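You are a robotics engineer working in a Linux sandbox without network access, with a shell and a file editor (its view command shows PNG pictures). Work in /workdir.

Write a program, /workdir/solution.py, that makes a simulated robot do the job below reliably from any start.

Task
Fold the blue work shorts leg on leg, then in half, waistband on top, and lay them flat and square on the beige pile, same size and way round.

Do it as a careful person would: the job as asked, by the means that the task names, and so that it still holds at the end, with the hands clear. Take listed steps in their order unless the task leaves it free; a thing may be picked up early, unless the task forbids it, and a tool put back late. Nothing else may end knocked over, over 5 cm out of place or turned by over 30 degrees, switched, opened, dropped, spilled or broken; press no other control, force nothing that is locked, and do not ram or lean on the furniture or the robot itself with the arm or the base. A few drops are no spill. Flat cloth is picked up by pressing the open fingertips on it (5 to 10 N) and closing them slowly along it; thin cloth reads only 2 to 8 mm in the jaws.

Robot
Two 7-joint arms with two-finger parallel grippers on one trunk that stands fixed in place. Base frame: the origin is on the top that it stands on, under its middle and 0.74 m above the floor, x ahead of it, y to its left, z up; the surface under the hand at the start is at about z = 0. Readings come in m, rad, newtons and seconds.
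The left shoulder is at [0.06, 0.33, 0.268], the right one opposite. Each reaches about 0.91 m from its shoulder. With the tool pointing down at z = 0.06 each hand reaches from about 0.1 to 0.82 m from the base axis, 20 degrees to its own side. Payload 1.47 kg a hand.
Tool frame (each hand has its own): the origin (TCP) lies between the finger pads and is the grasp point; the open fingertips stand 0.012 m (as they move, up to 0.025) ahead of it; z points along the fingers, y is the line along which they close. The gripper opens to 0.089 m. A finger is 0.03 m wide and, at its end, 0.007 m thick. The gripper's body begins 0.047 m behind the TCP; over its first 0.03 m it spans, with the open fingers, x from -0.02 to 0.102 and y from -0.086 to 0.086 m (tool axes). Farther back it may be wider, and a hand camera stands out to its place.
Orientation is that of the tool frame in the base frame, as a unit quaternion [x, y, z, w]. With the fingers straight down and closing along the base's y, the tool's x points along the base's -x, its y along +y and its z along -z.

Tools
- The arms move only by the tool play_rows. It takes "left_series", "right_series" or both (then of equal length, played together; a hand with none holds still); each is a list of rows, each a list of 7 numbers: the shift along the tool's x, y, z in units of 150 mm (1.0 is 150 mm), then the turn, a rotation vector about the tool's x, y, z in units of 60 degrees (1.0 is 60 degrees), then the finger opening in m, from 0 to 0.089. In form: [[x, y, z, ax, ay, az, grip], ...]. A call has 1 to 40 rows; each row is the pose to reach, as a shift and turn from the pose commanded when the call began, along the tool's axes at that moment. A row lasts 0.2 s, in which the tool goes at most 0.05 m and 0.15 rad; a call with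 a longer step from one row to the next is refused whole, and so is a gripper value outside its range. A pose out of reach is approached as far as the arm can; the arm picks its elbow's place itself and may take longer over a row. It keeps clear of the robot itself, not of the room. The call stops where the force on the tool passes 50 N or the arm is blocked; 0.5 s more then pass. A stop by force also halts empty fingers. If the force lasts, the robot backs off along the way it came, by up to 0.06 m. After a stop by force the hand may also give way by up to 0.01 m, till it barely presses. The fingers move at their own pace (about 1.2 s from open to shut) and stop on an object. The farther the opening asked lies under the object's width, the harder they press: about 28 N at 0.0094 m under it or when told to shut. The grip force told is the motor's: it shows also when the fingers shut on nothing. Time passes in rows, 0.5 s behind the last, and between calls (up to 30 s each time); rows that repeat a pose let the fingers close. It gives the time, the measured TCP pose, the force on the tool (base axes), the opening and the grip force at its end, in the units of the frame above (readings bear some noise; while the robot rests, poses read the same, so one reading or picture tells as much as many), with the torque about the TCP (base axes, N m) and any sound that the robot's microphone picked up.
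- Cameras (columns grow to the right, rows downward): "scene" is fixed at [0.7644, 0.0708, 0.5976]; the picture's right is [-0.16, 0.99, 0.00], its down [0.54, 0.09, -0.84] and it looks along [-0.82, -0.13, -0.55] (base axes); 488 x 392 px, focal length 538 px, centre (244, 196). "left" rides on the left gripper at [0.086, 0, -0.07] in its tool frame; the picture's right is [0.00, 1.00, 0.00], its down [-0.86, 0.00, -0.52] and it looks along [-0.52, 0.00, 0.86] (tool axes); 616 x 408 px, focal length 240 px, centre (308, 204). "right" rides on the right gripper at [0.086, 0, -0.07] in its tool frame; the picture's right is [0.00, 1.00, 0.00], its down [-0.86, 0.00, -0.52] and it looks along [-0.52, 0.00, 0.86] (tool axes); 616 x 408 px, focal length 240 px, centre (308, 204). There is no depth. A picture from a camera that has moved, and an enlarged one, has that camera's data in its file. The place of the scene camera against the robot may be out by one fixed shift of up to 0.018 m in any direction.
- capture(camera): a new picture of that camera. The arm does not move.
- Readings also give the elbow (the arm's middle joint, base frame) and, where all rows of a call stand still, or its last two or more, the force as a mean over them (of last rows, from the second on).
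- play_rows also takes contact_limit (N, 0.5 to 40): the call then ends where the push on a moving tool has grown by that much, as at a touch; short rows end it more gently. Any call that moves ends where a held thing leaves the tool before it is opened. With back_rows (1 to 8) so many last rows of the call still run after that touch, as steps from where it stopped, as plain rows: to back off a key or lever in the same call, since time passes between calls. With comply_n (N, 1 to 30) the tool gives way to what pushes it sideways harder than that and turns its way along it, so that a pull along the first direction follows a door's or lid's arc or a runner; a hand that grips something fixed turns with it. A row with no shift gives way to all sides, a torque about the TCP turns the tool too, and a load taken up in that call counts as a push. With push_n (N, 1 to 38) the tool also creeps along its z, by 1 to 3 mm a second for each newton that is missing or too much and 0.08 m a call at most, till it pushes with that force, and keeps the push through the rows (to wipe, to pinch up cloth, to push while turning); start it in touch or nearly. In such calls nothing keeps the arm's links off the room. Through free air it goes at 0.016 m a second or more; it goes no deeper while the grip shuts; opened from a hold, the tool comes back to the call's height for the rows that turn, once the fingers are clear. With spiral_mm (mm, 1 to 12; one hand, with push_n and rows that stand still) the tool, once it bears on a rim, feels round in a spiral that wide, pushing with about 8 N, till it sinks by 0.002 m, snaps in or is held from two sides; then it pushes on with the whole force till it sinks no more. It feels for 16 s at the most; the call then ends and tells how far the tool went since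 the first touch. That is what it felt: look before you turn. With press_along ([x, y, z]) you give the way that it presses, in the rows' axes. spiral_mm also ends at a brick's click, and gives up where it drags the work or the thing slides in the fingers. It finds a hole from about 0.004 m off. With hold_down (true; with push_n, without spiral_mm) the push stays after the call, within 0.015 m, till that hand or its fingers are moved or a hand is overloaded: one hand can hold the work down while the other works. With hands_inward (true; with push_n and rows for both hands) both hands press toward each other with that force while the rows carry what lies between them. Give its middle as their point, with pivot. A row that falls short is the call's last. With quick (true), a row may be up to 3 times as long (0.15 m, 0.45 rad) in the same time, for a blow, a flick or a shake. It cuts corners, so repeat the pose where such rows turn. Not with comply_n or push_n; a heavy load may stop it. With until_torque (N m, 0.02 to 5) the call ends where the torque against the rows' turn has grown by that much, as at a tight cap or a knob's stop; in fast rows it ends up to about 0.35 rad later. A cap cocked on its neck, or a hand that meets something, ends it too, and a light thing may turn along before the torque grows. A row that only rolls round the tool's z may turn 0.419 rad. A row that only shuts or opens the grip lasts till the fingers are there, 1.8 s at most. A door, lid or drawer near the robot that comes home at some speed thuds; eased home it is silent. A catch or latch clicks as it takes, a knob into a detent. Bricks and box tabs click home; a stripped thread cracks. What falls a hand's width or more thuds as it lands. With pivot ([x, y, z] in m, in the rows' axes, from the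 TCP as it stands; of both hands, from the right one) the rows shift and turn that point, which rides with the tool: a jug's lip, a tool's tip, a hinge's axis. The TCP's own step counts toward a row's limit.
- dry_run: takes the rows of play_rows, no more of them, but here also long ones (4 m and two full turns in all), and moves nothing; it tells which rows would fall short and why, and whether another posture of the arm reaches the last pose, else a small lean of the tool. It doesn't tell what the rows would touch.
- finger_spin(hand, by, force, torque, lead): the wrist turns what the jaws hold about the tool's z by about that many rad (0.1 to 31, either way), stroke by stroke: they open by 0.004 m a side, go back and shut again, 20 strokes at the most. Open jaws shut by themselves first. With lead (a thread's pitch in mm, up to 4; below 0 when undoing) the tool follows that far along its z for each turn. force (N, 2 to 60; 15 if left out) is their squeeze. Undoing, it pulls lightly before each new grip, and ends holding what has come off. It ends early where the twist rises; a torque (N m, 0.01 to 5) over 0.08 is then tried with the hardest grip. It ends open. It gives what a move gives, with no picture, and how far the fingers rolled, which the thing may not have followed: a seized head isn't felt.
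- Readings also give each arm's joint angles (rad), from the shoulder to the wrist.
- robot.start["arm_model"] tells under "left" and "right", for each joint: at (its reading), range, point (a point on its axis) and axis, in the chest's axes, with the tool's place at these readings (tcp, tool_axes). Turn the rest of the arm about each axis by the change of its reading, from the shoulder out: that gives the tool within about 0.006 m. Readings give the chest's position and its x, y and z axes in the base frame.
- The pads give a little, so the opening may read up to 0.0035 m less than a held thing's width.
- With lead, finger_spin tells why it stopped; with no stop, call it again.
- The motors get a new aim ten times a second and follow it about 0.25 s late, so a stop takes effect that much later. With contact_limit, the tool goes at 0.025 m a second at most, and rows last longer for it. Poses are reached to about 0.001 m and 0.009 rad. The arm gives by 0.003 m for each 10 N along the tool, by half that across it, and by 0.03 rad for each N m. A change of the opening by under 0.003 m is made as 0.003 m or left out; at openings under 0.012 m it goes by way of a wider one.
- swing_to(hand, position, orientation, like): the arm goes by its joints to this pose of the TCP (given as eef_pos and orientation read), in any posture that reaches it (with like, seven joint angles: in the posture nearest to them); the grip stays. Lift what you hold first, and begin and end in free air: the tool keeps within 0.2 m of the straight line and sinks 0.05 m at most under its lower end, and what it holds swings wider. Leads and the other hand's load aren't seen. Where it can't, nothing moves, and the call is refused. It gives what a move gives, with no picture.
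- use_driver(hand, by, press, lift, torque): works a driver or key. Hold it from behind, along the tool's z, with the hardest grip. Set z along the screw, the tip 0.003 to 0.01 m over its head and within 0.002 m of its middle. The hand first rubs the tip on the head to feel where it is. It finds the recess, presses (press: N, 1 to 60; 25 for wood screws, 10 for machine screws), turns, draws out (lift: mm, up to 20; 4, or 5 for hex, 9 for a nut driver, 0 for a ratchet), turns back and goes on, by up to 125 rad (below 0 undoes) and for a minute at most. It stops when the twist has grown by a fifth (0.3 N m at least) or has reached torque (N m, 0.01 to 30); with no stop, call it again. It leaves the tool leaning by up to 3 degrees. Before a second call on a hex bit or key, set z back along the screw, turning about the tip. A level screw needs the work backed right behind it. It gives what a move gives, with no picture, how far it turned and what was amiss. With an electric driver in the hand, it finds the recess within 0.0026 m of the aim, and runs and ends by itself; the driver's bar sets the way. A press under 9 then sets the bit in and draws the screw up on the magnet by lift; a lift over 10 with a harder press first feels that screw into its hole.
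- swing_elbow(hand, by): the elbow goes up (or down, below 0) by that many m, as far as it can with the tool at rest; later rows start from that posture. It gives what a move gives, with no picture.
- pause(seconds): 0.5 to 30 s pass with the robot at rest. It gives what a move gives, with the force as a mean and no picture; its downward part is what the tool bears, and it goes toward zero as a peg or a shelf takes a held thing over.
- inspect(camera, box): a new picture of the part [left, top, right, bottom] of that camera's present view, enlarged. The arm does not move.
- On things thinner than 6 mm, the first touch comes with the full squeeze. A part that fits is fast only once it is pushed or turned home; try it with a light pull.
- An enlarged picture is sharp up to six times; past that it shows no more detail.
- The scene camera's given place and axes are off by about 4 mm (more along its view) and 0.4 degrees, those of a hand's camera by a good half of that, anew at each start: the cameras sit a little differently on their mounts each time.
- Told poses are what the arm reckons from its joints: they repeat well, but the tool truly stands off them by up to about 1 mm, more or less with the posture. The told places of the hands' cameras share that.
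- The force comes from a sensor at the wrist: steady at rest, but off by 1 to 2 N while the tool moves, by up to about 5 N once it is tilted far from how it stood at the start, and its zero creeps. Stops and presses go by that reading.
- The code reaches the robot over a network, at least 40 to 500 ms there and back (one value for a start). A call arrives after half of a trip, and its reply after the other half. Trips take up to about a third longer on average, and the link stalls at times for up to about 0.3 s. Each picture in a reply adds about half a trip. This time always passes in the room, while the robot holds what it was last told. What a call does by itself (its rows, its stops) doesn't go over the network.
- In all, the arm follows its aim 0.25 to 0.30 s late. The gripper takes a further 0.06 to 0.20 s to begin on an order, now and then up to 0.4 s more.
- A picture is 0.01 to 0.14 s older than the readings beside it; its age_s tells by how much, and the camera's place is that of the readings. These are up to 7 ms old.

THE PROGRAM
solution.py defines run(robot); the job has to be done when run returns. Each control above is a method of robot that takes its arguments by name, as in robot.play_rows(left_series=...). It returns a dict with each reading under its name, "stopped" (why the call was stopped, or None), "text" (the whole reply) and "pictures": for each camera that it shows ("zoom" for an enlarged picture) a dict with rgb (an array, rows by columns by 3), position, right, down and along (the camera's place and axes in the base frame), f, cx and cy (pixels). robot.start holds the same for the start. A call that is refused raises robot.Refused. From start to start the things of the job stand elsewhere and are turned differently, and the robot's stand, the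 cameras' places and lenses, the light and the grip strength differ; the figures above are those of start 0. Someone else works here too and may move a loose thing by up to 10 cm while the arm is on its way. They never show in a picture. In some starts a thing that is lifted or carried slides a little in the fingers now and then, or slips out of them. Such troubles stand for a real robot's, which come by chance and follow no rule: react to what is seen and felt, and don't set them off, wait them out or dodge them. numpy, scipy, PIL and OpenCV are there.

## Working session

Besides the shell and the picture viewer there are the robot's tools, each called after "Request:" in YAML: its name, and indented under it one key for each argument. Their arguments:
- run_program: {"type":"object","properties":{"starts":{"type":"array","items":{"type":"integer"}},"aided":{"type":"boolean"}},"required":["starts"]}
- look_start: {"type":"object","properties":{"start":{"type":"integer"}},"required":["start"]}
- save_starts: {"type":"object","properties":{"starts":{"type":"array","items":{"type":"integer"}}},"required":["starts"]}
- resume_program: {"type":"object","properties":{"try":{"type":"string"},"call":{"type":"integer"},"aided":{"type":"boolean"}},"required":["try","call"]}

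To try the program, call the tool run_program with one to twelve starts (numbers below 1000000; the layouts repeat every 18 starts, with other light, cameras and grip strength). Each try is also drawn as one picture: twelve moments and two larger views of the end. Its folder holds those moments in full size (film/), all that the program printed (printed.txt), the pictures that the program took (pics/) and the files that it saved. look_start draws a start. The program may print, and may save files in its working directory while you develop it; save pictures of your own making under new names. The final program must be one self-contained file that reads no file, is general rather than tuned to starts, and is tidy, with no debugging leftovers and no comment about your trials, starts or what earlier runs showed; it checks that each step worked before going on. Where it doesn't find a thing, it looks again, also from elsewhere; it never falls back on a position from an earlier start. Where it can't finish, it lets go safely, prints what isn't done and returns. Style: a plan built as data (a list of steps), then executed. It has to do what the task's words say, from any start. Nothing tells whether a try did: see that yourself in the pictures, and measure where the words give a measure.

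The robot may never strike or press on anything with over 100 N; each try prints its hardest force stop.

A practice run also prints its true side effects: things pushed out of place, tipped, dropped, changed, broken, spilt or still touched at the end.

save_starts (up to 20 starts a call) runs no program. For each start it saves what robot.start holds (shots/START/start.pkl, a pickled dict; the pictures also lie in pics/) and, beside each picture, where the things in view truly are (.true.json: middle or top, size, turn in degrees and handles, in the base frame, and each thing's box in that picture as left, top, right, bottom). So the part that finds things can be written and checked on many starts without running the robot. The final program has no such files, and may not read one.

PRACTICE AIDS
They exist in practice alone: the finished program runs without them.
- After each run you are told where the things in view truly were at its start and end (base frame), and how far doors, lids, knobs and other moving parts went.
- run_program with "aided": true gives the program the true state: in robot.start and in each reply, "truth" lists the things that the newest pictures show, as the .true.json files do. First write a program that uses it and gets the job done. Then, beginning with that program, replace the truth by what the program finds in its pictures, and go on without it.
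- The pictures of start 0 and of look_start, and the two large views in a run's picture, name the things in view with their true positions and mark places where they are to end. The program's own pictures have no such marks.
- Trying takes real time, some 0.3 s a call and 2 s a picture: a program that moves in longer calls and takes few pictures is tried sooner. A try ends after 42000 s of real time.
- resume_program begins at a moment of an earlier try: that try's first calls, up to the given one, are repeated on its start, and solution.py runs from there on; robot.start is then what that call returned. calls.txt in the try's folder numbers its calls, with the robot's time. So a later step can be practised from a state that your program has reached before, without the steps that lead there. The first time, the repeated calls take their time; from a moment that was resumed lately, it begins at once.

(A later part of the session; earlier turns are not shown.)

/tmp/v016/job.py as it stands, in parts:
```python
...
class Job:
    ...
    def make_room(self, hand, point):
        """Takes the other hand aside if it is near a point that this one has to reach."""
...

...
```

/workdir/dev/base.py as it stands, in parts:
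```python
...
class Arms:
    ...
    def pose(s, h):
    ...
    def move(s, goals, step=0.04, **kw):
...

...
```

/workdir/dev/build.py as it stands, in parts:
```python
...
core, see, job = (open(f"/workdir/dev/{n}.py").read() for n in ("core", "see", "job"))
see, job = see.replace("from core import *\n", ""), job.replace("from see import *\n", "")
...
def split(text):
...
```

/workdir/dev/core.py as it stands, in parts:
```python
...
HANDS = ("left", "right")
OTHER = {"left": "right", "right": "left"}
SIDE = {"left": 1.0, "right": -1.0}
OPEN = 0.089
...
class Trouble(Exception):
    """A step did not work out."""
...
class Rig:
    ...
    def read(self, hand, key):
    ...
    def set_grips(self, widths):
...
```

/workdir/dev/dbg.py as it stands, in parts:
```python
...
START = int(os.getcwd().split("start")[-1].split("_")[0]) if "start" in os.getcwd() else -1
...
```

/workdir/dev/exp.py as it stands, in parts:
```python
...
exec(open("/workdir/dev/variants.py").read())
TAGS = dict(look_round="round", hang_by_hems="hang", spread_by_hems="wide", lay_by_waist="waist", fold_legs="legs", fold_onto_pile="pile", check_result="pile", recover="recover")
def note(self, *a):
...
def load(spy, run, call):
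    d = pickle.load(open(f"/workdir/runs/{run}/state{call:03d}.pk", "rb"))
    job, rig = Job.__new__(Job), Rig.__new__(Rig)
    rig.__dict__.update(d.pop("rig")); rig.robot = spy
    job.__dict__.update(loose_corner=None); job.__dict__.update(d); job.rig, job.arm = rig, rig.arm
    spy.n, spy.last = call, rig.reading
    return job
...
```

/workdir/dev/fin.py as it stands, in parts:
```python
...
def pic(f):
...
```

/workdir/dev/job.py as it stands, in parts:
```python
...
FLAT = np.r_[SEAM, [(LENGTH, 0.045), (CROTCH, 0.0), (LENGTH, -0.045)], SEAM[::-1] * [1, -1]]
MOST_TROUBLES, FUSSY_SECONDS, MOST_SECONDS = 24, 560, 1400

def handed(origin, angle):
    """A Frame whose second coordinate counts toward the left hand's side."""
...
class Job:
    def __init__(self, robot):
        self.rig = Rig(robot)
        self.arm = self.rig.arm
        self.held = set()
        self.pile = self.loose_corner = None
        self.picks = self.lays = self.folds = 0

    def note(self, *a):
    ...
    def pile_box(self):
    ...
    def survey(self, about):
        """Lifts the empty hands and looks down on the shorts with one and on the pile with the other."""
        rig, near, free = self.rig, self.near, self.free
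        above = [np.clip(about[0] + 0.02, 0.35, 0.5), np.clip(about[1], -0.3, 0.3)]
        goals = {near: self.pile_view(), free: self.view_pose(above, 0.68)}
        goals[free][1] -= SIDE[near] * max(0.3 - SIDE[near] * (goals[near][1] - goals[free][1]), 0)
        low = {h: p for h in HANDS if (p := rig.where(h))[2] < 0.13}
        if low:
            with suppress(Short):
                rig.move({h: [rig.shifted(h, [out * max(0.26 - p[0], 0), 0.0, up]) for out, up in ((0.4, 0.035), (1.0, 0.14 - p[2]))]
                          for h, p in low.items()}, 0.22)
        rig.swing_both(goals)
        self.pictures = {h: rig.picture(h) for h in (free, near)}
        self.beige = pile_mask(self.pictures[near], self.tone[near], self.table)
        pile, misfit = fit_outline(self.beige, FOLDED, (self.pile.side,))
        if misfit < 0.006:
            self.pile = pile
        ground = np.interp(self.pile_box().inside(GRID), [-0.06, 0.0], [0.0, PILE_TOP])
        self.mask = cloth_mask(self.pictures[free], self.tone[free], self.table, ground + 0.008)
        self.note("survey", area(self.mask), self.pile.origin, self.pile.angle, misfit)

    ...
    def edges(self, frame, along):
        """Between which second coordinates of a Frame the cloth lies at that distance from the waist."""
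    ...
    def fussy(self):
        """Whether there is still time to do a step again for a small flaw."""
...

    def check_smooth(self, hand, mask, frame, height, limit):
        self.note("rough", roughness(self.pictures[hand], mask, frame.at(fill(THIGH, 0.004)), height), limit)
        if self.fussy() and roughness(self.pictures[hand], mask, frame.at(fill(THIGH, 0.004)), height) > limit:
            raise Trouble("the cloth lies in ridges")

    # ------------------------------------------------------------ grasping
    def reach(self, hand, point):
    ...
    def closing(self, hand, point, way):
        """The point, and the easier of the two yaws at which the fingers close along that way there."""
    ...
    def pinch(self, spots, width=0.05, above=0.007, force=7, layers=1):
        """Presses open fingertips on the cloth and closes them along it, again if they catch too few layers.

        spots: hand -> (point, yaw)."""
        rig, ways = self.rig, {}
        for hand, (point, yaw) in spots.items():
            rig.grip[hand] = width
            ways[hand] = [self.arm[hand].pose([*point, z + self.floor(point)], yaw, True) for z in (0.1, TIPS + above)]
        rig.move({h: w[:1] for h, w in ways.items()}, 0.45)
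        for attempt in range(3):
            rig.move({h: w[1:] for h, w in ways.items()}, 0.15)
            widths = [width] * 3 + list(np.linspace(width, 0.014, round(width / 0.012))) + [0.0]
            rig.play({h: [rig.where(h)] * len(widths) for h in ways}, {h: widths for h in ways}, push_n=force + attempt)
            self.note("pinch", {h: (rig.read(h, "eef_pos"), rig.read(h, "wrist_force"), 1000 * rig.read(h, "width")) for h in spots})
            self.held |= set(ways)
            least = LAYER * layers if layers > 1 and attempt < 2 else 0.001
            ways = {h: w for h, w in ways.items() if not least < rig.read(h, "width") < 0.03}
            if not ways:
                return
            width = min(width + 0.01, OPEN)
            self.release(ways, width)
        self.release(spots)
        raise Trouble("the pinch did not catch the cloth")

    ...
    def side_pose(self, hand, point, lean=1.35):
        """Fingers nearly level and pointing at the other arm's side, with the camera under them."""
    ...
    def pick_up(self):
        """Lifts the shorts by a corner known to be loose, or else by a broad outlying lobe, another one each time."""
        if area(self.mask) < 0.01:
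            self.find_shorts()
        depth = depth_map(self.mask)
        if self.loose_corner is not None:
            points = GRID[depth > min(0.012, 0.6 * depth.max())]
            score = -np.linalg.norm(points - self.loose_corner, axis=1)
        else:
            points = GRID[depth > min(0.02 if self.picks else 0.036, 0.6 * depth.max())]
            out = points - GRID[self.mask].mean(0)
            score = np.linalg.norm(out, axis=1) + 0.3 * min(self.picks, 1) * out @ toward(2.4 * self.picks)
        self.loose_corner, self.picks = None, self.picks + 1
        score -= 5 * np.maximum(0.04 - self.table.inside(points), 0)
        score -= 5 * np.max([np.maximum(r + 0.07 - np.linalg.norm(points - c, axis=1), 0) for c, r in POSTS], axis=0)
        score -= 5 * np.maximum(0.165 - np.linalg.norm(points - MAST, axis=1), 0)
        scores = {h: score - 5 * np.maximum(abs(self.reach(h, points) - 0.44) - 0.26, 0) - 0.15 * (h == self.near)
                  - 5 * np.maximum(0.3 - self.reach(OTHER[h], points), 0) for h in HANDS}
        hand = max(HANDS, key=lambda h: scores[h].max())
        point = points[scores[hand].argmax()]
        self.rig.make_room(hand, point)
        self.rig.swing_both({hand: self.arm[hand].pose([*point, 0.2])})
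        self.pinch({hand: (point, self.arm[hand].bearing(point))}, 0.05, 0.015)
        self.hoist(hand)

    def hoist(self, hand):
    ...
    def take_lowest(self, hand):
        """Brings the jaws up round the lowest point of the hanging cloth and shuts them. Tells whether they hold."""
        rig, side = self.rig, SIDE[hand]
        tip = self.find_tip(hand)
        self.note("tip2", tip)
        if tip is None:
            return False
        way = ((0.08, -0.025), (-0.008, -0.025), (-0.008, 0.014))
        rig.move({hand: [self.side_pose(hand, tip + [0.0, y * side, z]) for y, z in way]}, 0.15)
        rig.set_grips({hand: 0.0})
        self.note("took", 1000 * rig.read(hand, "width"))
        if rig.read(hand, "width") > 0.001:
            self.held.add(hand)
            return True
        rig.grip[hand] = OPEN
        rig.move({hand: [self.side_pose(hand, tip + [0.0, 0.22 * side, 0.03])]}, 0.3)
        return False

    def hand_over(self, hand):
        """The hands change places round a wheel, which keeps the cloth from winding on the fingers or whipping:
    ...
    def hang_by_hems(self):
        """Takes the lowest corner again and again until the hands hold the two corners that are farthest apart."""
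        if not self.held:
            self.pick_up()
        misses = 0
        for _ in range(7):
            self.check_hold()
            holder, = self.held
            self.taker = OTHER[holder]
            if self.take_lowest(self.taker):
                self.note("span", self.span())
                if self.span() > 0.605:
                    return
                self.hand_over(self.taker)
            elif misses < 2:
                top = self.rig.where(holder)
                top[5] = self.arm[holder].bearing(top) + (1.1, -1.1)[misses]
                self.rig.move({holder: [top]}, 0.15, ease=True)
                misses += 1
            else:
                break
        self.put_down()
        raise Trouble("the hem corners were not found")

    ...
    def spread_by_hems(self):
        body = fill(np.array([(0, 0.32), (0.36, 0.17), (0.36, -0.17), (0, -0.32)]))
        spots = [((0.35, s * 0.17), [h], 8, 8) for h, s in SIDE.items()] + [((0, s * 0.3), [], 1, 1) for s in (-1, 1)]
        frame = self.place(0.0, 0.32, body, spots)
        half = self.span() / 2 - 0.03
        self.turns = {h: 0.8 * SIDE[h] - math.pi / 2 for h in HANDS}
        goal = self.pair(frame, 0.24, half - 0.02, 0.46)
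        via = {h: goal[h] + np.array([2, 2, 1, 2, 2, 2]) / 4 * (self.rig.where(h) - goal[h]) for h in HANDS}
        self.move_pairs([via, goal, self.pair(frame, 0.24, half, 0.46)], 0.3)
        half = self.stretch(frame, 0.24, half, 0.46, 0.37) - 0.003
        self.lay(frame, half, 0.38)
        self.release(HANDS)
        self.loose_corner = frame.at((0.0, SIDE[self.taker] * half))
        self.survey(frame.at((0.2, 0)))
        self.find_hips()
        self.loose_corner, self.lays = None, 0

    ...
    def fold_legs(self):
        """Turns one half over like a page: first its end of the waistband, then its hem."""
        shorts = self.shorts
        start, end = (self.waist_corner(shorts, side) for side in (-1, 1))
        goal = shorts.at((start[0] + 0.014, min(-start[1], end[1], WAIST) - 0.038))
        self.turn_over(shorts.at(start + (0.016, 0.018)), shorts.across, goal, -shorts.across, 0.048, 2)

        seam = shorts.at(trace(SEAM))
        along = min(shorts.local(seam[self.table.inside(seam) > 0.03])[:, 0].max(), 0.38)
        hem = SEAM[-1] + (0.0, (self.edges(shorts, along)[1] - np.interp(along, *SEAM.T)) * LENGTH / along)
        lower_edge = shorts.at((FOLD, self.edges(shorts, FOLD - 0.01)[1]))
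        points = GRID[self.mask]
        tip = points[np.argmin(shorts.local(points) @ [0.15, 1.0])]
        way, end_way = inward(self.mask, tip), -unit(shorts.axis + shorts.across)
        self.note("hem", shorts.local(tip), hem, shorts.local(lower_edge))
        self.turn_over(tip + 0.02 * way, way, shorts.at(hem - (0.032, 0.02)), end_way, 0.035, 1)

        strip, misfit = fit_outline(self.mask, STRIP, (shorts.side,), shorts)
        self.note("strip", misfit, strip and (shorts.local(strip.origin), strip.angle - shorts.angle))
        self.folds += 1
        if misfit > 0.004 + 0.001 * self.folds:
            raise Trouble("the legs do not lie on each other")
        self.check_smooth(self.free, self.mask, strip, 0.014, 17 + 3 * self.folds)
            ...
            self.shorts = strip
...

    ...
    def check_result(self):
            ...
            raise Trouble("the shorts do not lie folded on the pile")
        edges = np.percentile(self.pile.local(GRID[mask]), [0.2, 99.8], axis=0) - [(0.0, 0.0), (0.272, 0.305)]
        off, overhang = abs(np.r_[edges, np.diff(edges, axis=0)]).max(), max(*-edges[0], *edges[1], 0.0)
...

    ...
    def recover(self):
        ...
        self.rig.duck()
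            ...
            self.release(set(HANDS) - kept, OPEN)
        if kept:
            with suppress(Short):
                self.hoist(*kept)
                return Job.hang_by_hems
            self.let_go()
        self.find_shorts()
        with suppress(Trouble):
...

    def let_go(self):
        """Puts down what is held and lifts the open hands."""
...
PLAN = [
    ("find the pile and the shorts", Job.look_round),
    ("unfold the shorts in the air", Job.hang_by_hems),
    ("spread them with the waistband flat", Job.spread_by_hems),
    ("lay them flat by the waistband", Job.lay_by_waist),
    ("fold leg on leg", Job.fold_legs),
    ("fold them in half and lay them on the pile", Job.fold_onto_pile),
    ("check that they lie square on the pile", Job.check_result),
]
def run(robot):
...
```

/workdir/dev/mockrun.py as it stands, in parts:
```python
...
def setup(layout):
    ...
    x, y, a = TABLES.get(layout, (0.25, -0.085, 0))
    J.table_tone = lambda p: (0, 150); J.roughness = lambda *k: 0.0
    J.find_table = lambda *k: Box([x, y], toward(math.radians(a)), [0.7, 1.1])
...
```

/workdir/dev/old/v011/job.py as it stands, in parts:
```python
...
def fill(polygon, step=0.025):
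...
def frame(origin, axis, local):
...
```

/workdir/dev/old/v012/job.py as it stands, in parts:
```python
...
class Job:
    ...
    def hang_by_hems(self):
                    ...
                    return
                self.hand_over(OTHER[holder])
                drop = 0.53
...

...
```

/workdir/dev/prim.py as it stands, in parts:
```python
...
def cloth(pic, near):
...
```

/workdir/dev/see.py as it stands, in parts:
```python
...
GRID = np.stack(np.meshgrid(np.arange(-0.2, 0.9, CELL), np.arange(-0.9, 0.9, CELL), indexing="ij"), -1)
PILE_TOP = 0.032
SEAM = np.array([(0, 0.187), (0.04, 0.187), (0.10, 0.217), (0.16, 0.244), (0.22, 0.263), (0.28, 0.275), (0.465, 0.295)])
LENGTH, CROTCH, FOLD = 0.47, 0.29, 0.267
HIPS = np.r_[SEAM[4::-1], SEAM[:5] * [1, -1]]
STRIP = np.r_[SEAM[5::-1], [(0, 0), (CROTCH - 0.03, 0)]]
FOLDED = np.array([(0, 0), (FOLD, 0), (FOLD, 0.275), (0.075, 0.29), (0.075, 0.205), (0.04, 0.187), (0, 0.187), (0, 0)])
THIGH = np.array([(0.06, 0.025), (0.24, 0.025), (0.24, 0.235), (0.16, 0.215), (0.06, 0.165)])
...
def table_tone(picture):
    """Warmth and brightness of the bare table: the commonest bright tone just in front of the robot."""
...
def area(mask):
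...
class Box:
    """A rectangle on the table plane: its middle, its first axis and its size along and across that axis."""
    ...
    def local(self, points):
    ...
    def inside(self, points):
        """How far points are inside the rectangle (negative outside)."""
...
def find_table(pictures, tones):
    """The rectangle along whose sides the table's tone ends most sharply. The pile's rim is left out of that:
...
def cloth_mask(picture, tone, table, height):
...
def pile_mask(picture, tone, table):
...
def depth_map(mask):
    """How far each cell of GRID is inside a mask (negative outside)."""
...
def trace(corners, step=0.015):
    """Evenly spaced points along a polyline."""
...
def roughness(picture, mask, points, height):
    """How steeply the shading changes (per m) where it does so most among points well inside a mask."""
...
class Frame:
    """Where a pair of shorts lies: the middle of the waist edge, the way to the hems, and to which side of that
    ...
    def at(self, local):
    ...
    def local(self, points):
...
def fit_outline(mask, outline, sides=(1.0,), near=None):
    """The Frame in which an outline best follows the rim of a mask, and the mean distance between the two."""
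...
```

```bash
cd /workdir; for v in v016 v017 v019; do echo "#### $v"; ls dev/old/$v; sed -n '/def fold_legs/,/def check_result/p' dev/old/$v/job.py | grep -v "self.note"; grep -n "edges = \|0.305\|0.295" dev/old/$v/job.py; done
```

```text
#### v016
core.py
job.py
see.py
    def fold_legs(self):
        """Turns one half over like a page: first its end of the waistband, then its hem."""
        shorts, way = self.shorts, self.shorts.across
        start, end = (self.waist_corner(shorts, side) for side in (-1, 1))
        point = shorts.at(start + (0.016, 0.018))
        if self.reach(self.mover, point) < 0.25:
            # So near its shoulder the hand leans, and only fingers that close round the shoulder both touch the table.
            round_shoulder = left_of(toward(self.arm[self.mover].bearing(point)))
            way = round_shoulder * np.sign(round_shoulder @ way)
        mirrored = way - 2 * (way @ shorts.across) * shorts.across
        self.turn_over(point, way, shorts.at((end[0] + 0.016, min(end[1], WAIST) - 0.018)) + 0.02 * mirrored, mirrored)

        seam = shorts.at(trace(SEAM))
        along = min(shorts.local(seam[self.table.inside(seam) > 0.03])[:, 0].max(), 0.38)
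        hem = SEAM[-1] + (0.0, (self.edges(shorts, along)[1] - np.interp(along, *SEAM.T)) * LENGTH / along)
        lower_edge = shorts.at((FOLD, self.edges(shorts, FOLD - 0.01)[1]))
        points = GRID[self.mask]
        tip = points[np.argmin(shorts.local(points) @ [0.15, 1.0])]
        way, end_way = inward(self.mask, tip), -unit(shorts.axis + shorts.across)
        self.turn_over(tip + 0.02 * way, way, shorts.at(hem) + 0.04 * end_way, end_way)

        strip, misfit = fit_outline(self.mask, STRIP, (shorts.side,), shorts)
        if misfit > 0.008:
            raise Trouble("the legs do not lie on each other")
        self.shorts, self.lower_edge = strip, lower_edge

    def fold_onto_pile(self):
        """Lifts the shorts at the line of the fold, so that both halves hang together, and lays them on the pile."""
        shorts, pile, line = self.shorts, self.pile, FOLD - 0.008
        crease, seam = self.edges(shorts, line)
        both_legs = min(seam, shorts.local(self.lower_edge)[1], 2 * crease + 0.545 - seam)
        grips = np.array([crease + 0.02, both_legs - 0.032])
        here = handed(shorts.at((line, grips.mean())), shorts.angle)
        there = handed(pile.at((0.0, grips.mean())), pile.angle)
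        half = np.ptp(grips) / 2

        def twist(hand):
            return max(abs(wrap(heading(SIDE[hand] * f.across) - self.arm[hand].bearing(f.at((along, SIDE[hand] * half)))))
                       for f, along in ((here, 0.0), (there, 0.0), (there, line)))

        # The cameras would meet between the hands, so the hand that can do it more easily turns its camera outward.
        spots = {h: self.closing(h, here.at((0.0, s * half)), here.axis) for h, s in SIDE.items()}
        turned = min(HANDS, key=twist)
        spots[turned] = spots[turned][0], heading(SIDE[turned] * here.across)
        self.pinch(spots, 0.075, 0.011, 9)
        self.keep_turns()
        top = PILE_TOP + TIPS
        self.move_pairs([self.pair(here, 0.0, half, top + line + 0.04)], 0.15)
        self.move_pairs([self.pair(there, -0.025, half, top + line + 0.03)], 0.15)
        way = ((0.02, line - 0.03), (FOLD - 0.055, 0.06), (FOLD - 0.015, 0.018))
        self.move_pairs([self.pair(there, along, half, top + height) for along, height in way], 0.12)
        self.release(HANDS)

    def check_result(self):
43:        return Box(self.pile.at((FOLD / 2, 0.147)), self.pile.axis, (FOLD, 0.295))
537:        edges = np.percentile(self.pile.local(GRID[mask]), [0.2, 99.8], axis=0) - [(0.0, 0.0), (0.27, 0.3)]
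#### v017
core.py
job.py
see.py
variants.py
    def fold_legs(self):
        """Turns one half over like a page: first its end of the waistband, then its hem."""
        shorts, way = self.shorts, self.shorts.across
        start, end = (self.waist_corner(shorts, side) for side in (-1, 1))
        point = shorts.at(start + (0.016, W_TURN[0]))
        if self.reach(self.mover, point) < 0.25:
            # So near its shoulder the hand leans, and only fingers that close round the shoulder both touch the table.
            round_shoulder = left_of(toward(self.arm[self.mover].bearing(point)))
            way = round_shoulder * np.sign(round_shoulder @ way)
        mirrored = way - 2 * (way @ shorts.across) * shorts.across
        self.turn_over(point, way, shorts.at((start[0] + 0.011, min(end[1], WAIST) - W_TURN[0])) + W_TURN[1] * mirrored, mirrored, *W_TURN[2:])

        seam = shorts.at(trace(SEAM))
        along = min(shorts.local(seam[self.table.inside(seam) > 0.03])[:, 0].max(), 0.38)
        hem = SEAM[-1] + (0.0, (self.edges(shorts, along)[1] - np.interp(along, *SEAM.T)) * LENGTH / along)
        lower_edge = shorts.at((FOLD, self.edges(shorts, FOLD - 0.01)[1]))
        points = GRID[self.mask]
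        tip = points[np.argmin(shorts.local(points) @ [0.15, 1.0])]
        way, end_way = inward(self.mask, tip), -unit(shorts.axis + shorts.across)
        self.turn_over(tip + 0.02 * way, way, shorts.at(hem - (0.032, 0.017)), end_way)

        strip, misfit = fit_outline(self.mask, STRIP, (shorts.side,), shorts)
        if misfit > 0.008:
            raise Trouble("the legs do not lie on each other")
        if abs(shorts.local(strip.at(STRIP)) - STRIP).max() > 0.025:
            self.shorts = strip
        self.lower_edge = lower_edge

    def fold_onto_pile(self):
        """Lifts the shorts at the line of the fold, so that both halves hang together, and lays them on the pile."""
        shorts, pile, line = self.shorts, self.pile, FOLD - 0.004
        crease, seam = self.edges(shorts, line)
        both_legs = min(seam, shorts.local(self.lower_edge)[1], 2 * crease + 0.545 - seam)
        grips = np.array([crease + 0.02, both_legs - 0.032])
        here = handed(shorts.at((line, grips.mean())), shorts.angle)
        there = handed(pile.at((0.0, grips.mean())), pile.angle)
        half = np.ptp(grips) / 2

        def twist(hand):
            return max(abs(wrap(heading(SIDE[hand] * f.across) - self.arm[hand].bearing(f.at((along, SIDE[hand] * half)))))
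                       for f, along in ((here, 0.0), (there, 0.0), (there, line)))

        # The cameras would meet between the hands, so the hand that can do it more easily turns its camera outward.
        spots = {h: self.closing(h, here.at((0.0, s * half)), here.axis) for h, s in SIDE.items()}
        turned = min(HANDS, key=twist)
        spots[turned] = spots[turned][0], heading(SIDE[turned] * here.across)
        self.pinch(spots, 0.075, 0.011, 9)
        self.keep_turns()
        top = PILE_TOP + TIPS
        self.move_pairs([self.pair(here, 0.0, half, top + line + 0.04)], 0.15)
        self.move_pairs([self.pair(there, -0.035, half, top + line + 0.03)], 0.15)
        way = ((0.01, line - 0.03), (FOLD - 0.07, 0.06), (FOLD - 0.03, 0.018))
        self.move_pairs([self.pair(there, along, half, top + height) for along, height in way], 0.12)
        self.release(HANDS)

    def check_result(self):
44:        return Box(self.pile.at((FOLD / 2, 0.147)), self.pile.axis, (FOLD, 0.295))
533:        edges = np.percentile(self.pile.local(GRID[mask]), [0.2, 99.8], axis=0) - [(0.0, 0.0), (0.27, 0.3)]
#### v019
core.py
job.py
see.py
    def fold_legs(self):
        """Turns one half over like a page: first its end of the waistband, then its hem."""
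        shorts, way = self.shorts, self.shorts.across
        start, end = (self.waist_corner(shorts, side) for side in (-1, 1))
        point = shorts.at(start + (0.016, 0.018))
        if self.reach(self.mover, point) < 0.25:
            # So near its shoulder the hand leans, and only fingers that close round the shoulder both touch the table.
            round_shoulder = left_of(toward(self.arm[self.mover].bearing(point)))
            way = round_shoulder * np.sign(round_shoulder @ way)
        mirrored = way - 2 * (way @ shorts.across) * shorts.across
        goal = shorts.at((start[0] + 0.014, min(-start[1], end[1], WAIST) - 0.018))
        self.turn_over(point, way, goal + 0.02 * mirrored, mirrored, 0.048)

        seam = shorts.at(trace(SEAM))
        along = min(shorts.local(seam[self.table.inside(seam) > 0.03])[:, 0].max(), 0.38)
        hem = SEAM[-1] + (0.0, (self.edges(shorts, along)[1] - np.interp(along, *SEAM.T)) * LENGTH / along)
        lower_edge = shorts.at((FOLD, self.edges(shorts, FOLD - 0.01)[1]))
        points = GRID[self.mask]
        tip = points[np.argmin(shorts.local(points) @ [0.15, 1.0])]
        way, end_way = inward(self.mask, tip), -unit(shorts.axis + shorts.across)
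        self.turn_over(tip + 0.02 * way, way, shorts.at(hem - (0.032, 0.02)), end_way, 0.035)

        strip, misfit = fit_outline(self.mask, STRIP, (shorts.side,), shorts)
        self.folds += 1
        if misfit > 0.003 + 0.002 * self.folds:
            raise Trouble("the legs do not lie on each other")
        if abs(shorts.local(strip.at(STRIP)) - STRIP).max() > 0.025:
            self.shorts = strip
        self.lower_edge = lower_edge

    def fold_onto_pile(self):
        """Lifts the shorts at the line of the fold, so that both halves hang together, and lays them on the pile."""
        shorts, pile, line = self.shorts, self.pile, FOLD - 0.006
        crease, seam = self.edges(shorts, line)
        both_legs = min(seam, shorts.local(self.lower_edge)[1], 2 * crease + 0.545 - seam)
        grips = np.array([crease + 0.02, both_legs - 0.032])
        here = handed(shorts.at((line, grips.mean())), shorts.angle)
        there = handed(pile.at((0.0, grips.mean() + 0.132 - (crease + seam) / 2)), pile.angle)
        half = np.ptp(grips) / 2

        def twist(hand):
            return max(abs(wrap(heading(SIDE[hand] * f.across) - self.arm[hand].bearing(f.at((along, SIDE[hand] * half)))))
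                       for f, along in ((here, 0.0), (there, 0.0), (there, line)))

        # The cameras would meet between the hands, so the hand that can do it more easily turns its camera outward.
        spots = {h: self.closing(h, here.at((0.0, s * half)), here.axis) for h, s in SIDE.items()}
        turned = min(HANDS, key=twist)
        spots[turned] = spots[turned][0], heading(SIDE[turned] * here.across)
        self.pinch(spots, 0.075, 0.011, 9)
        self.keep_turns()
        top = PILE_TOP + TIPS
        self.move_pairs([self.pair(here, 0.0, half, top + line + 0.04)], 0.15)
        self.move_pairs([self.pair(there, -0.035, half, top + line + 0.03)], 0.15)
        way = ((0.01, line - 0.03), (FOLD - 0.07, 0.06), (FOLD - 0.03, 0.018))
        self.move_pairs([self.pair(there, along, half, top + height) for along, height in way], 0.12)
        self.release(HANDS)

    def check_result(self):
42:        return Box(self.pile.at((FOLD / 2, 0.147)), self.pile.axis, (FOLD, 0.295))
534:        edges = np.percentile(self.pile.local(GRID[mask]), [0.2, 99.8], axis=0) - [(0.0, 0.0), (0.27, 0.3)]
```

```bash
cd /workdir; for d in runs/01[6-9]* runs/020*; do [ -f $d/log.txt ] && echo "$d $(grep -E '\] (strip|result) ' $d/log.txt | sed -E 's/\[[0-9]+ t[0-9.]+\]//; s/(0\.[0-9]{4})[0-9]+/\1/g; s/array|np.float64//g' | tr '\n' ' ')"; done | cut -c1-260
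cat > dev/skew.py <<'E'
"""skew.py run...: strip geometry against the width at the end"""
import sys,glob,json,os; sys.path.insert(0,'/workdir/dev')
from job import *
from fin import pic, true_pile
np.set_printoptions(precision=3,suppress=True,linewidth=200)
for d in sum((sorted(glob.glob('/workdir/runs/'+g+'*')) for g in sys.argv[1:]),[]):
    fs=[f for f in sorted(glob.glob(d+'/pics/*.png'),key=lambda f:int(os.path.basename(f).split('_')[0])) if not os.path.basename(f).startswith('000')]
    P=[pic(f)|dict(name=os.path.basename(f)[:-4]) for f in fs]
    pics={p['name'].split('_')[1]:p for p in P[:2]}; tone={h:table_tone(p) for h,p in pics.items()}; table=find_table(pics,tone)
    D=[p for p in P[2:] if p['along'][2]<-0.8]; pile=None; S=list(zip(D[::2],D[1::2])); masks=[]
    for i,(a,b) in enumerate(S):
        ha,hb=a['name'].split('_')[1],b['name'].split('_')[1]
        beige=pile_mask(b,tone[hb],table); pl,m=fit_outline(beige,FOLDED,(1.0,-1.0) if pile is None else (pile.side,))
        if m<0.006 or pile is None: pile=pl
        box=Box(pile.at((FOLD/2,0.147)),pile.axis,(FOLD,0.295))
        masks.append((cloth_mask(a,tone[ha],table,np.interp(box.inside(GRID),[-0.06,0.0],[0.0,PILE_TOP])+0.008),area(beige)))
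        if area(beige)<0.02 and masks[-2][1]>0.02:
            mask=cloth_mask(b,tone[hb],table,PILE_TOP+0.012); L=pile.local(GRID[mask])
            e=np.percentile(L,[0.2,99.8],axis=0)-[(0,0),(0.272,0.305)]
            H,_=fit_outline(masks[-4][0],HIPS); F=Frame(H.origin,H.angle,pile.side); loc=F.local(GRID[masks[-2][0]])
            E=lambda loc,s:np.percentile(loc[abs(loc[:,0]-s)<0.012,1],[0.5,99.5])
            ss=(0.04,0.14,0.24); st=np.array([E(loc,s) for s in ss]); en=np.array([E(L,s) for s in (0.03,0.11,0.24)])
            top=[np.percentile(L[abs(L[:,1]-w)<0.012,0],[0.5,99.5]) for w in (0.03,0.15,0.24)]
            print(d[-3:],b['name'][:3],'strip crease',st[:,0],'seam',st[:,1],'| end crease',en[:,0],'seam',en[1:,1],'fold',np.array(top)[:,1],'waist',np.array(top)[:2,0],'size',e[1]-e[0],flush=True)
E
(python3 dev/skew.py 025_start72 > /tmp/r1.txt &) ; python3 dev/skew.py 025_start73 > /tmp/r2.txt; sleep 45; cat /tmp/r1.txt /tmp/r2.txt
```

```text
runs/016_start162  strip 0.0034 (([-0.014,  0.004]), (-0.0766))  result [ 0.004  0.013 -0.01   0.004] 
runs/016_start164  strip 0.0031 (([-0.004,  0.008]), (-0.0637))  result [ 0.017  0.018 -0.005  0.012] 
runs/016_start165  strip 0.0024 (([-0.004,  0.009]), (-0.0418))  result [ 0.016  0.016 -0.02   0.009] 
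runs/016_start166  strip 0.0032 (([-0.003,  0.006]), (-0.0532))  result [ 0.019  0.01  -0.003  0.011] 
runs/016_start169 
runs/016_start178  strip 0.0033 (([-0.014,  0.014]), (-0.0767))  result [ 0.012  0.018 -0.008  0.001] 
runs/018_start169  strip 0.0022 (([-0.01 ,  0.013]), (-0.0703))  result [-0.003 -0.002 -0.002 -0.011] 
runs/018_start198  strip 0.0015 (([-0.008,  0.002]), (-0.0208))  result [-0.016 -0.001 -0.004 -0.007] 
runs/018_start203  strip 0.0045 (([-0.016,  0.02 ]), (-0.1064))  result [-0.012  0.005  0.01  -0.01 ] 
runs/018_start204  strip 0.0083 (([-0.023,  0.026]), (-0.1284))  strip 0.0061 (([-0.019,  0.031]), (-0.1057))  result [-0.003  0.017 -0.005  0.014] 
runs/018_start206  strip 0.0070 (([-0.028,  0.039]), (-0.0236))  result [ 0.004  0.007 -0.007  0.004] 
runs/018_start209 
runs/019_start187  strip 0.0063 (([-0.013,  0.027]), (-0.1503))  strip 0.0035 (([-0.018,  0.048]), (-0.1362))  result [-0.003  0.001 -0.005 -0.002] 
runs/019_start191  strip 0.0047 (([-0.009,  0.011]), (-0.0648))  result [-0.015  0.002 -0.001 -0.021]  strip 0.0098 (([ 0.024, -0.02 ]), (0.0666)) 
runs/019_start207  strip 0.0055 (([-0.012,  0.018]), (-0.0971)) 
runs/019_start208  strip 0.0026 (([-0.008,  0.003]), (-0.0385))  result [-0.004 -0.     0.004  0.005] 
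runs/019_start210 
runs/019_start211  strip 0.0026 (([-0.015,  0.015]), (-0.0297))  result [-0.014 -0.001 -0.001 -0.011] 
runs/020_start217  strip 0.0062 (([0.012, 0.007]), (0.0051)) 
runs/020_start223 
runs/020_start228  strip 0.0039 (([-0.007,  0.028]), (-0.0688))  result [ 0.011  0.003 -0.009 -0.007] 
runs/020_start230  strip 0.0039 (([-0.001,  0.004]), (-0.0434))  result [-0.006 -0.007 -0.005 -0.004] 
runs/020_start231  strip 0.0032 (([-0.008,  0.011]), (-0.0459))  result [ 0.005  0.007 -0.004 -0.014] 
runs/020_start233  strip 0.0028 (([-0.012,  0.016]), (-0.0854))  result [-0.006 -0.002  0.002 -0.01 ] 
720 119 strip crease [0.018 0.017 0.023] seam [0.201 0.245 0.276] | end crease [-0.001 -0.005 -0.012] seam [0.283 0.265] fold [0.284 0.286 0.28 ] waist [0.004 0.015] size [ 0.01  -0.011]
720 336 strip crease [ 0.003 -0.002 -0.002] seam [0.192 0.234 0.239] | end crease [ 0.01   0.005 -0.003] seam [0.3   0.282] fold [0.272 0.273 0.276] waist [-0.003  0.006] size [ 0.006 -0.005]
721 300 strip crease [0.008 0.005 0.012] seam [0.188 0.228 0.258] | end crease [-0.007 -0.002  0.005] seam [0.28  0.264] fold [0.26  0.269 0.256] waist [0.013 0.01 ] size [-0.007 -0.019]
721 394 strip crease [0.003 0.001 0.003] seam [0.177 0.223 0.247] | end crease [-0.     0.003  0.006] seam [0.275 0.265] fold [0.258 0.271 0.258] waist [ 0.002 -0.001] size [-0.003 -0.029]
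721 530 strip crease [0.003 0.001 0.002] seam [0.177 0.223 0.253] | end crease [0.013 0.013 0.012] seam [0.291 0.272] fold [0.26  0.266 0.261] waist [-0.005  0.   ] size [-0.001 -0.027]
721 636 strip crease [ 0.002 -0.     0.004] seam [0.177 0.228 0.256] | end crease [-0.009 -0.003  0.005] seam [0.292 0.275] fold [0.267 0.268 0.264] waist [0.016 0.009] size [-0.009 -0.008]
722 121 strip crease [0.011 0.006 0.003] seam [0.198 0.229 0.253] | end crease [ 0.007  0.01  -0.002] seam [0.297 0.279] fold [0.268 0.274 0.272] waist [0.005 0.01 ] size [-0.005 -0.01 ]
723 145 strip crease [-0.004 -0.007 -0.002] seam [0.185 0.231 0.256] | end crease [-0.003 -0.006 -0.009] seam [0.307 0.283] fold [0.267 0.272 0.27 ] waist [ 0.002 -0.002] size [0.002 0.006]
725 133 strip crease [-0.    -0.002  0.001] seam [0.186 0.226 0.258] | end crease [-0.004  0.003  0.006] seam [0.293 0.272] fold [0.263 0.267 0.262] waist [0.01  0.004] size [-0.007 -0.012]
726 294 strip crease [0.004 0.006 0.007] seam [0.201 0.243 0.268] | end crease [ 0.005  0.002 -0.007] seam [0.284 0.28 ] fold [0.268 0.272 0.269] waist [-0.014 -0.002] size [ 0.011 -0.015]
729 140 strip crease [0.015 0.01  0.011] seam [0.204 0.238 0.263] | end crease [ 0.002  0.    -0.001] seam [0.288 0.281] fold [0.26  0.267 0.262] waist [-0.005 -0.003] size [-0.    -0.018]
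732 135 strip crease [ 0.003 -0.002  0.002] seam [0.184 0.229 0.257] | end crease [-0.001  0.003  0.002] seam [0.294 0.274] fold [0.267 0.268 0.267] waist [0.014 0.012] size [-0.014 -0.011]
734 440 strip crease [0.012 0.007 0.007] seam [0.213 0.231 0.264] | end crease [-0.002 -0.002 -0.007] seam [0.306 0.28 ] fold [0.266 0.272 0.268] waist [0.001 0.006] size [-0.001  0.007]
736 151 strip crease [0.018 0.016 0.023] seam [0.203 0.241 0.283] | end crease [-0.026 -0.018 -0.008] seam [0.298 0.27 ] fold [0.26  0.264 0.259] waist [0.019 0.012] size [-0.019  0.017]
736 274 strip crease [0.01  0.01  0.016] seam [0.193 0.24  0.275] | end crease [ 0.001 -0.002  0.004] seam [0.295 0.281] fold [0.265 0.266 0.27 ] waist [-0.002  0.008] size [-0.002 -0.009]
737 179 strip crease [0.004 0.009 0.009] seam [0.192 0.227 0.262] | end crease [-0.007  0.001  0.003] seam [0.307 0.285] fold [0.264 0.267 0.265] waist [0.013 0.007] size [-0.012  0.009]
738 123 strip crease [0.001 0.001 0.002] seam [0.193 0.239 0.262] | end crease [-0.009 -0.004 -0.001] seam [0.299 0.279] fold [0.272 0.274 0.271] waist [ 0.002 -0.004] size [ 0.006 -0.002]
```

```bash
cd /workdir; python3 - <<'E'
import re
p='dev/job.py'; s=open(p).read()
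def rep(a,b):
    global s
    assert s.count(a)==1,(a,s.count(a)); s=s.replace(a,b)
rep("24, 560, 1400","24, 900, 1450")
rep("""        self.pile = self.loose_corner = None
""","""        self.pile, self.loose_corners, self.hoisted_again = None, [], False
""")
rep('''        """Lifts the shorts by a corner known to be loose, or else by a broad outlying lobe, another one each time."""''',
    '''        """Lifts the shorts by the slimmer of the corners that were just let go, which is a hem's, or else by a broad
        outlying lobe, another one each time."""''')
rep("""        depth = depth_map(self.mask)
        if self.loose_corner is not None:
            points = GRID[depth > min(0.012, 0.6 * depth.max())]
            score = -np.linalg.norm(points - self.loose_corner, axis=1)
""","""        depth, middle = depth_map(self.mask), GRID[self.mask].mean(0)
        if len(self.loose_corners):
            points = GRID[depth > min(0.012, 0.6 * depth.max())]
            score = -np.linalg.norm(points - max(self.loose_corners, key=lambda c: np.linalg.norm(c - middle)), axis=1)
""")
rep("out = points - GRID[self.mask].mean(0)","out = points - middle")
rep("self.loose_corner, self.picks = None, self.picks + 1","self.loose_corners, self.picks = [], self.picks + 1")
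rep("self.loose_corner = frame.at((0.0, SIDE[self.taker] * half))","self.loose_corners = frame.at([(0.0, half), (0.0, -half)])")
rep("self.loose_corner, self.lays = None, 0","self.loose_corners, self.lays = [], 0")
rep("""            self.taker = OTHER[holder]
            if self.take_lowest(self.taker):""","""            if self.take_lowest(OTHER[holder]):""")
rep("self.hand_over(self.taker)","self.hand_over(OTHER[holder])")
rep("""        rig.move({hand: [self.side_pose(hand, tip + [0.0, y * side, z]) for y, z in way]}, 0.15)
        rig.set_grips({hand: 0.0})
        self.note("took", 1000 * rig.read(hand, "width"))
        if rig.read(hand, "width") > 0.001:
            self.held.add(hand)
            return True
        rig.grip[hand] = OPEN
        rig.move({hand: [self.side_pose(hand, tip + [0.0, 0.22 * side, 0.03])]}, 0.3)
        return False
""","""        with suppress(Short):
            rig.move({hand: [self.side_pose(hand, tip + [0.0, y * side, z]) for y, z in way]}, 0.15)
            rig.set_grips({hand: 0.0})
            self.note("took", 1000 * rig.read(hand, "width"))
            if rig.read(hand, "width") > 0.001:
                self.held.add(hand)
                return True
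        rig.grip[hand] = OPEN
        rig.move({hand: [self.side_pose(hand, tip + [0.0, 0.22 * side, 0.03])]}, 0.3)
        return False
""")
rep("""        rig, ways = self.rig, {}
        for hand, (point, yaw) in spots.items():""","""        rig, ways, self.hoisted_again = self.rig, {}, False
        for hand, (point, yaw) in spots.items():""")
rep("""        if kept:
            with suppress(Short):
                self.hoist(*kept)
                return Job.hang_by_hems
            self.let_go()
""","""        if kept and not self.hoisted_again:
            self.hoisted_again = True
            with suppress(Short):
                self.hoist(*kept)
                return Job.hang_by_hems
        if kept:
            self.let_go()
""")
rep("""    def check_smooth(self, hand, mask, frame, height, limit):
        self.note("rough", roughness(self.pictures[hand], mask, frame.at(fill(THIGH, 0.004)), height), limit)
        if self.fussy() and roughness(self.pictures[hand], mask, frame.at(fill(THIGH, 0.004)), height) > limit:
            raise Trouble("the cloth lies in ridges")
""","""    def ridges(self, hand, mask, frame, height):
        return roughness(self.pictures[hand], mask, frame.at(fill(THIGH, 0.004)), height)

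    def check_smooth(self, hand, mask, frame, height, limit):
        self.note("rough", self.ridges(hand, mask, frame, height), limit)
        if self.fussy() and self.ridges(hand, mask, frame, height) > limit:
            raise Trouble("the cloth lies in ridges")
""")
rep("""        lower_edge = shorts.at((FOLD, self.edges(shorts, FOLD - 0.01)[1]))
""","""        self.lower_edge = shorts.at((FOLD, self.edges(shorts, FOLD - 0.01)[1]))
""")
rep("""shorts.local(tip), hem, shorts.local(lower_edge))""","""shorts.local(tip), hem, shorts.local(self.lower_edge))""")
rep("""
        strip, misfit = fit_outline(self.mask, STRIP, (shorts.side,), shorts)
        self.note("strip", misfit, strip and (shorts.local(strip.origin), strip.angle - shorts.angle))
        self.folds += 1
        if misfit > 0.004 + 0.001 * self.folds:
            raise Trouble("the legs do not lie on each other")
        self.check_smooth(self.free, self.mask, strip, 0.014, 17 + 3 * self.folds)
        if abs(shorts.local(strip.at(STRIP)) - STRIP).max() > 0.025:
            self.shorts = strip
        self.lower_edge = lower_edge
""","""        self.folds += 1

    def find_strip(self, limit):
        strip, misfit = fit_outline(self.mask, STRIP, (self.shorts.side,), self.shorts)
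        self.note("strip", misfit, strip and (self.shorts.local(strip.origin), strip.angle - self.shorts.angle))
        if misfit > limit:
            raise Trouble("the legs do not lie on each other")
        return strip

    def sweep(self, width=0.06, height=0.029, passes=(0.12, 0.25), crosswise=False):
        \"\"\"Strokes the upper leg from the crease out to the side seam, with the fingertips just clear of flat cloth.\"\"\"
        rig, shorts = self.rig, self.shorts
        thigh = shorts.at(THIGH)
        hand = min(HANDS, key=lambda h: abs(self.reach(h, thigh) - 0.4).max())
        rig.make_room(hand, thigh[np.argmin(SIDE[hand] * thigh[:, 1])])
        rig.grip[hand] = width
        for along in passes:
            line = shorts.at(trace([(along, 0.04), (along, np.interp(along, *SEAM.T) + 0.02)], 0.005))
            line = line[self.pile_box().inside(line) < -0.055]
            if len(line) < 10:
                continue
            yaw = self.closing(hand, line.mean(0), shorts.across if crosswise else shorts.axis)[1]
            way = np.array([self.arm[hand].pose([*line[k], height + up], yaw, True) for k, up in ((0, 0.05), (0, 0), (-1, 0), (-1, 0.05))])
            way[:, 2] += 0.03 * np.linalg.norm(way[:, 3:5], axis=1)
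            rig.move({hand: way[:1]}, 0.4)
            rig.move({hand: way[1:]}, 0.12)
        self.survey(shorts.at((0.15, 0)))

    def smooth_legs(self):
        \"\"\"Strokes out any ridge that the fold has left, and checks that the legs lie on each other.\"\"\"
        if self.ridges(self.free, self.mask, self.find_strip(0.009), 0.014) > 12:
            self.sweep()
        strip = self.find_strip(0.004 + 0.001 * self.folds)
        self.check_smooth(self.free, self.mask, strip, 0.014, 17 + 3 * self.folds)
        if abs(self.shorts.local(strip.at(STRIP)) - STRIP).max() > 0.025:
            self.shorts = strip
""")
rep('''lays them on the pile."""
        shorts, pile, line = self.shorts, self.pile, FOLD - 0.006
''','''lays them on the pile.
        The line is a little askew, which splays the legs as far as those of the pile."""
        shorts, pile, line, skew = self.shorts, self.pile, FOLD - 0.006, 0.026
''')
rep("""grips.mean())), shorts.angle)
        there = handed(pile.at((0.0, grips.mean() + 0.132 - (crease + seam) / 2)), pile.angle)""","""grips.mean())), shorts.angle - skew * pile.side)
        there = handed(pile.at((0.0, grips.mean() + 0.132 + skew * line - (crease + seam) / 2)), pile.angle - skew * pile.side)""")
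rep("(0.272, 0.305)]","(0.272, 0.308)]")
rep("""    ("fold leg on leg", Job.fold_legs),
""","""    ("fold leg on leg", Job.fold_legs),
    ("smooth the upper leg", Job.smooth_legs),
""")
open(p,'w').write(s)
E
sed -i 's/fold_legs="legs", /fold_legs="legs", smooth_legs="legs", /; s/job.__dict__.update(loose_corner=None)/job.__dict__.update(loose_corners=[], hoisted_again=False)/' dev/exp.py
cat > dev/variants.py <<'E'
LIMIT=300; PAT=False
SWEEPS = dict(a=dict(), b=dict(height=0.033), c=dict(width=0.0, height=0.034, passes=(0.10, 0.16, 0.22, 0.28), crosswise=True), d=dict(height=0.026))
ORDER = {721: "ad", 19: "ba", 37: "ca", 55: "ac", 73: "dc", 734: "ad", 140: "ca", 554: "ba", 722: "da", 736: "ac", 729: "ac", 720: "ca"}
def _smooth(self):
    for k in ORDER.get(START, "a"):
        r = self.ridges(self.free, self.mask, self.find_strip(0.012), 0.014)
        self.note("SWEEP", k, r)
        if r < 8: break
        self.sweep(**SWEEPS[k])
    strip = self.find_strip(0.012)
    self.note("SWEPT", self.ridges(self.free, self.mask, strip, 0.014))
    if abs(self.shorts.local(strip.at(STRIP)) - STRIP).max() > 0.025: self.shorts = strip
    J.MOST_SECONDS = 0
_smooth.__name__ = "smooth_legs"
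J.PLAN[5] = (J.PLAN[5][0], _smooth)
J.FUSSY_SECONDS = 0
E
sed -i 's/J.roughness = lambda \*k: 0.0/J.roughness = lambda *k: float(__import__("os").environ.get("R", 0))/' dev/mockrun.py
R=15 N=2 timeout 560 python3 /tmp/clear.py 1 14 0 9 | cut -c1-420
```

```text
LAYOUT 1 set() t 230 ['place 0.5900571789711545 [ 0.19 -0.18] 0.0', 'place 0.397081361697581 [ 0.25 -0.14] 0.17453292519943295', "size and edges are within 2.1 cm of the pile's; the shorts overhang it by 0.1 cm", 'Done: the shorts lie folded on the pile.'] swings 0
   l round r0.203@13 p0.14 e0.000 q0.1 | hang r0.186@29 p0.23 e0.000 q0.2 | wide r0.203@83 p0.21 e0.000 q0.5 | waist r0.203@111 p0.19 e0.000 q0.6 | legs r0.153@153 p0.27 e0.000 q0.6 | pile r0.110@216 p0.25 e0.000 q0.3
   r round r0.716@10 p0.22 e0.000 q-0.3 | hang r0.616@25 p0.24 e0.000 q0.4 | wide r0.690@67 p0.30 e0.000 q0.4 | waist r0.689@114 p0.29 e0.000 q0.4 | legs r0.465@156 p0.20 e0.000 q1.1 | pile r0.365@216 p0.18 e0.000 q0.9
LAYOUT 14 set() t 203 ['place -0.2561830965067965 [0.15 0.16] -0.08726646259971647', 'place 0.26738353303126117 [0.24 0.06] -0.6108652381980153', "size and edges are within 2.2 cm of the pile's; the shorts overhang it by 0.1 cm", 'Done: the shorts lie folded on the pile.'] swings 0
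   l round r0.212@6 p0.22 e0.000 q-0.3 | hang r0.133@23 p0.25 e0.000 q0.1 | wide r0.076@68 p0.24 e0.000 q-0.1 | waist r0.212@104 p0.30 e0.000 q0.6 | legs r0.194@110 p0.28 e0.000 q0.6 | pile r0.134@189 p0.32 e0.000 q0.6
   r round r0.604@3 p0.22 e0.000 q-0.7 | hang r0.509@20 p0.18 e0.000 q0.3 | wide r0.472@68 p0.19 e0.000 q0.3 | waist r0.507@107 p0.14 e0.000 q0.4 | legs r0.303@150 p0.16 e0.000 q1.1 | pile r0.344@189 p0.17 e0.000 q0.8
LAYOUT 0 set() t 200 ['place 0.5704942195516445 [0.24 0.1 ] 0.0', 'place 0.21814704336410537 [0.58 0.1 ] 3.2288591161895095', "size and edges are within 2.1 cm of the pile's; the shorts overhang it by 0.1 cm", 'Done: the shorts lie folded on the pile.'] swings 0
   l round r0.781@0 p0.22 e0.000 q-0.5 | hang r0.703@18 p0.24 e0.000 q0.4 | wide r0.716@60 p0.30 e0.000 q0.4 | waist r0.728@106 p0.29 e0.000 q0.6 | legs r0.490@148 p0.16 e0.000 q1.0 | pile r0.438@186 p0.17 e0.000 q0.7
   r round r0.211@3 p0.22 e0.000 q-0.5 | hang r0.224@22 p0.23 e0.000 q0.3 | wide r0.252@75 p0.24 e0.000 q0.5 | waist r0.252@103 p0.21 e0.000 q0.8 | legs r0.195@145 p0.28 e0.000 q0.7 | pile r0.144@186 p0.18 e0.000 q-0.1
LAYOUT 9 {'left'} t 237 ['place 0.6782608695652045 [ 0.15 -0.29] 0.0', 'place 0.3389876584997486 [ 0.28 -0.29] 0.08726646259971647', "size and edges are within 2.2 cm of the pile's; the shorts overhang it by 0.0 cm", 'Done: the shorts lie folded on the pile.'] swings 15
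   l round r0.067@1 p0.14 e0.000 q0.2 | hang r0.120@28 p0.09 e0.000 q-0.4 | wide r0.097@95 p0.09 e0.000 q-0.7 | waist r0.097@131 p0.10 e0.000 q-0.3 | legs r0.097@174 p0.16 e0.000 q-0.7 | pile r0.097@231 p0.15 e0.000 q-0.3
   r round r0.521@7 p0.22 e0.000 q-0.4 | hang r0.538@13 p0.24 e0.000 q0.5 | wide r0.648@98 p0.27 e0.000 q0.4 | waist r0.633@134 p0.28 e0.000 q0.5 | legs r0.428@177 p0.26 e0.000 q1.0 | pile r0.409@221 p0.17 e0.000 q0.6
```

```bash
cd /workdir; sed -i 's/^LIMIT=300/LIMIT=200/' dev/variants.py; cp dev/wrapper.py.txt solution.py
```

```text
(no output)
```

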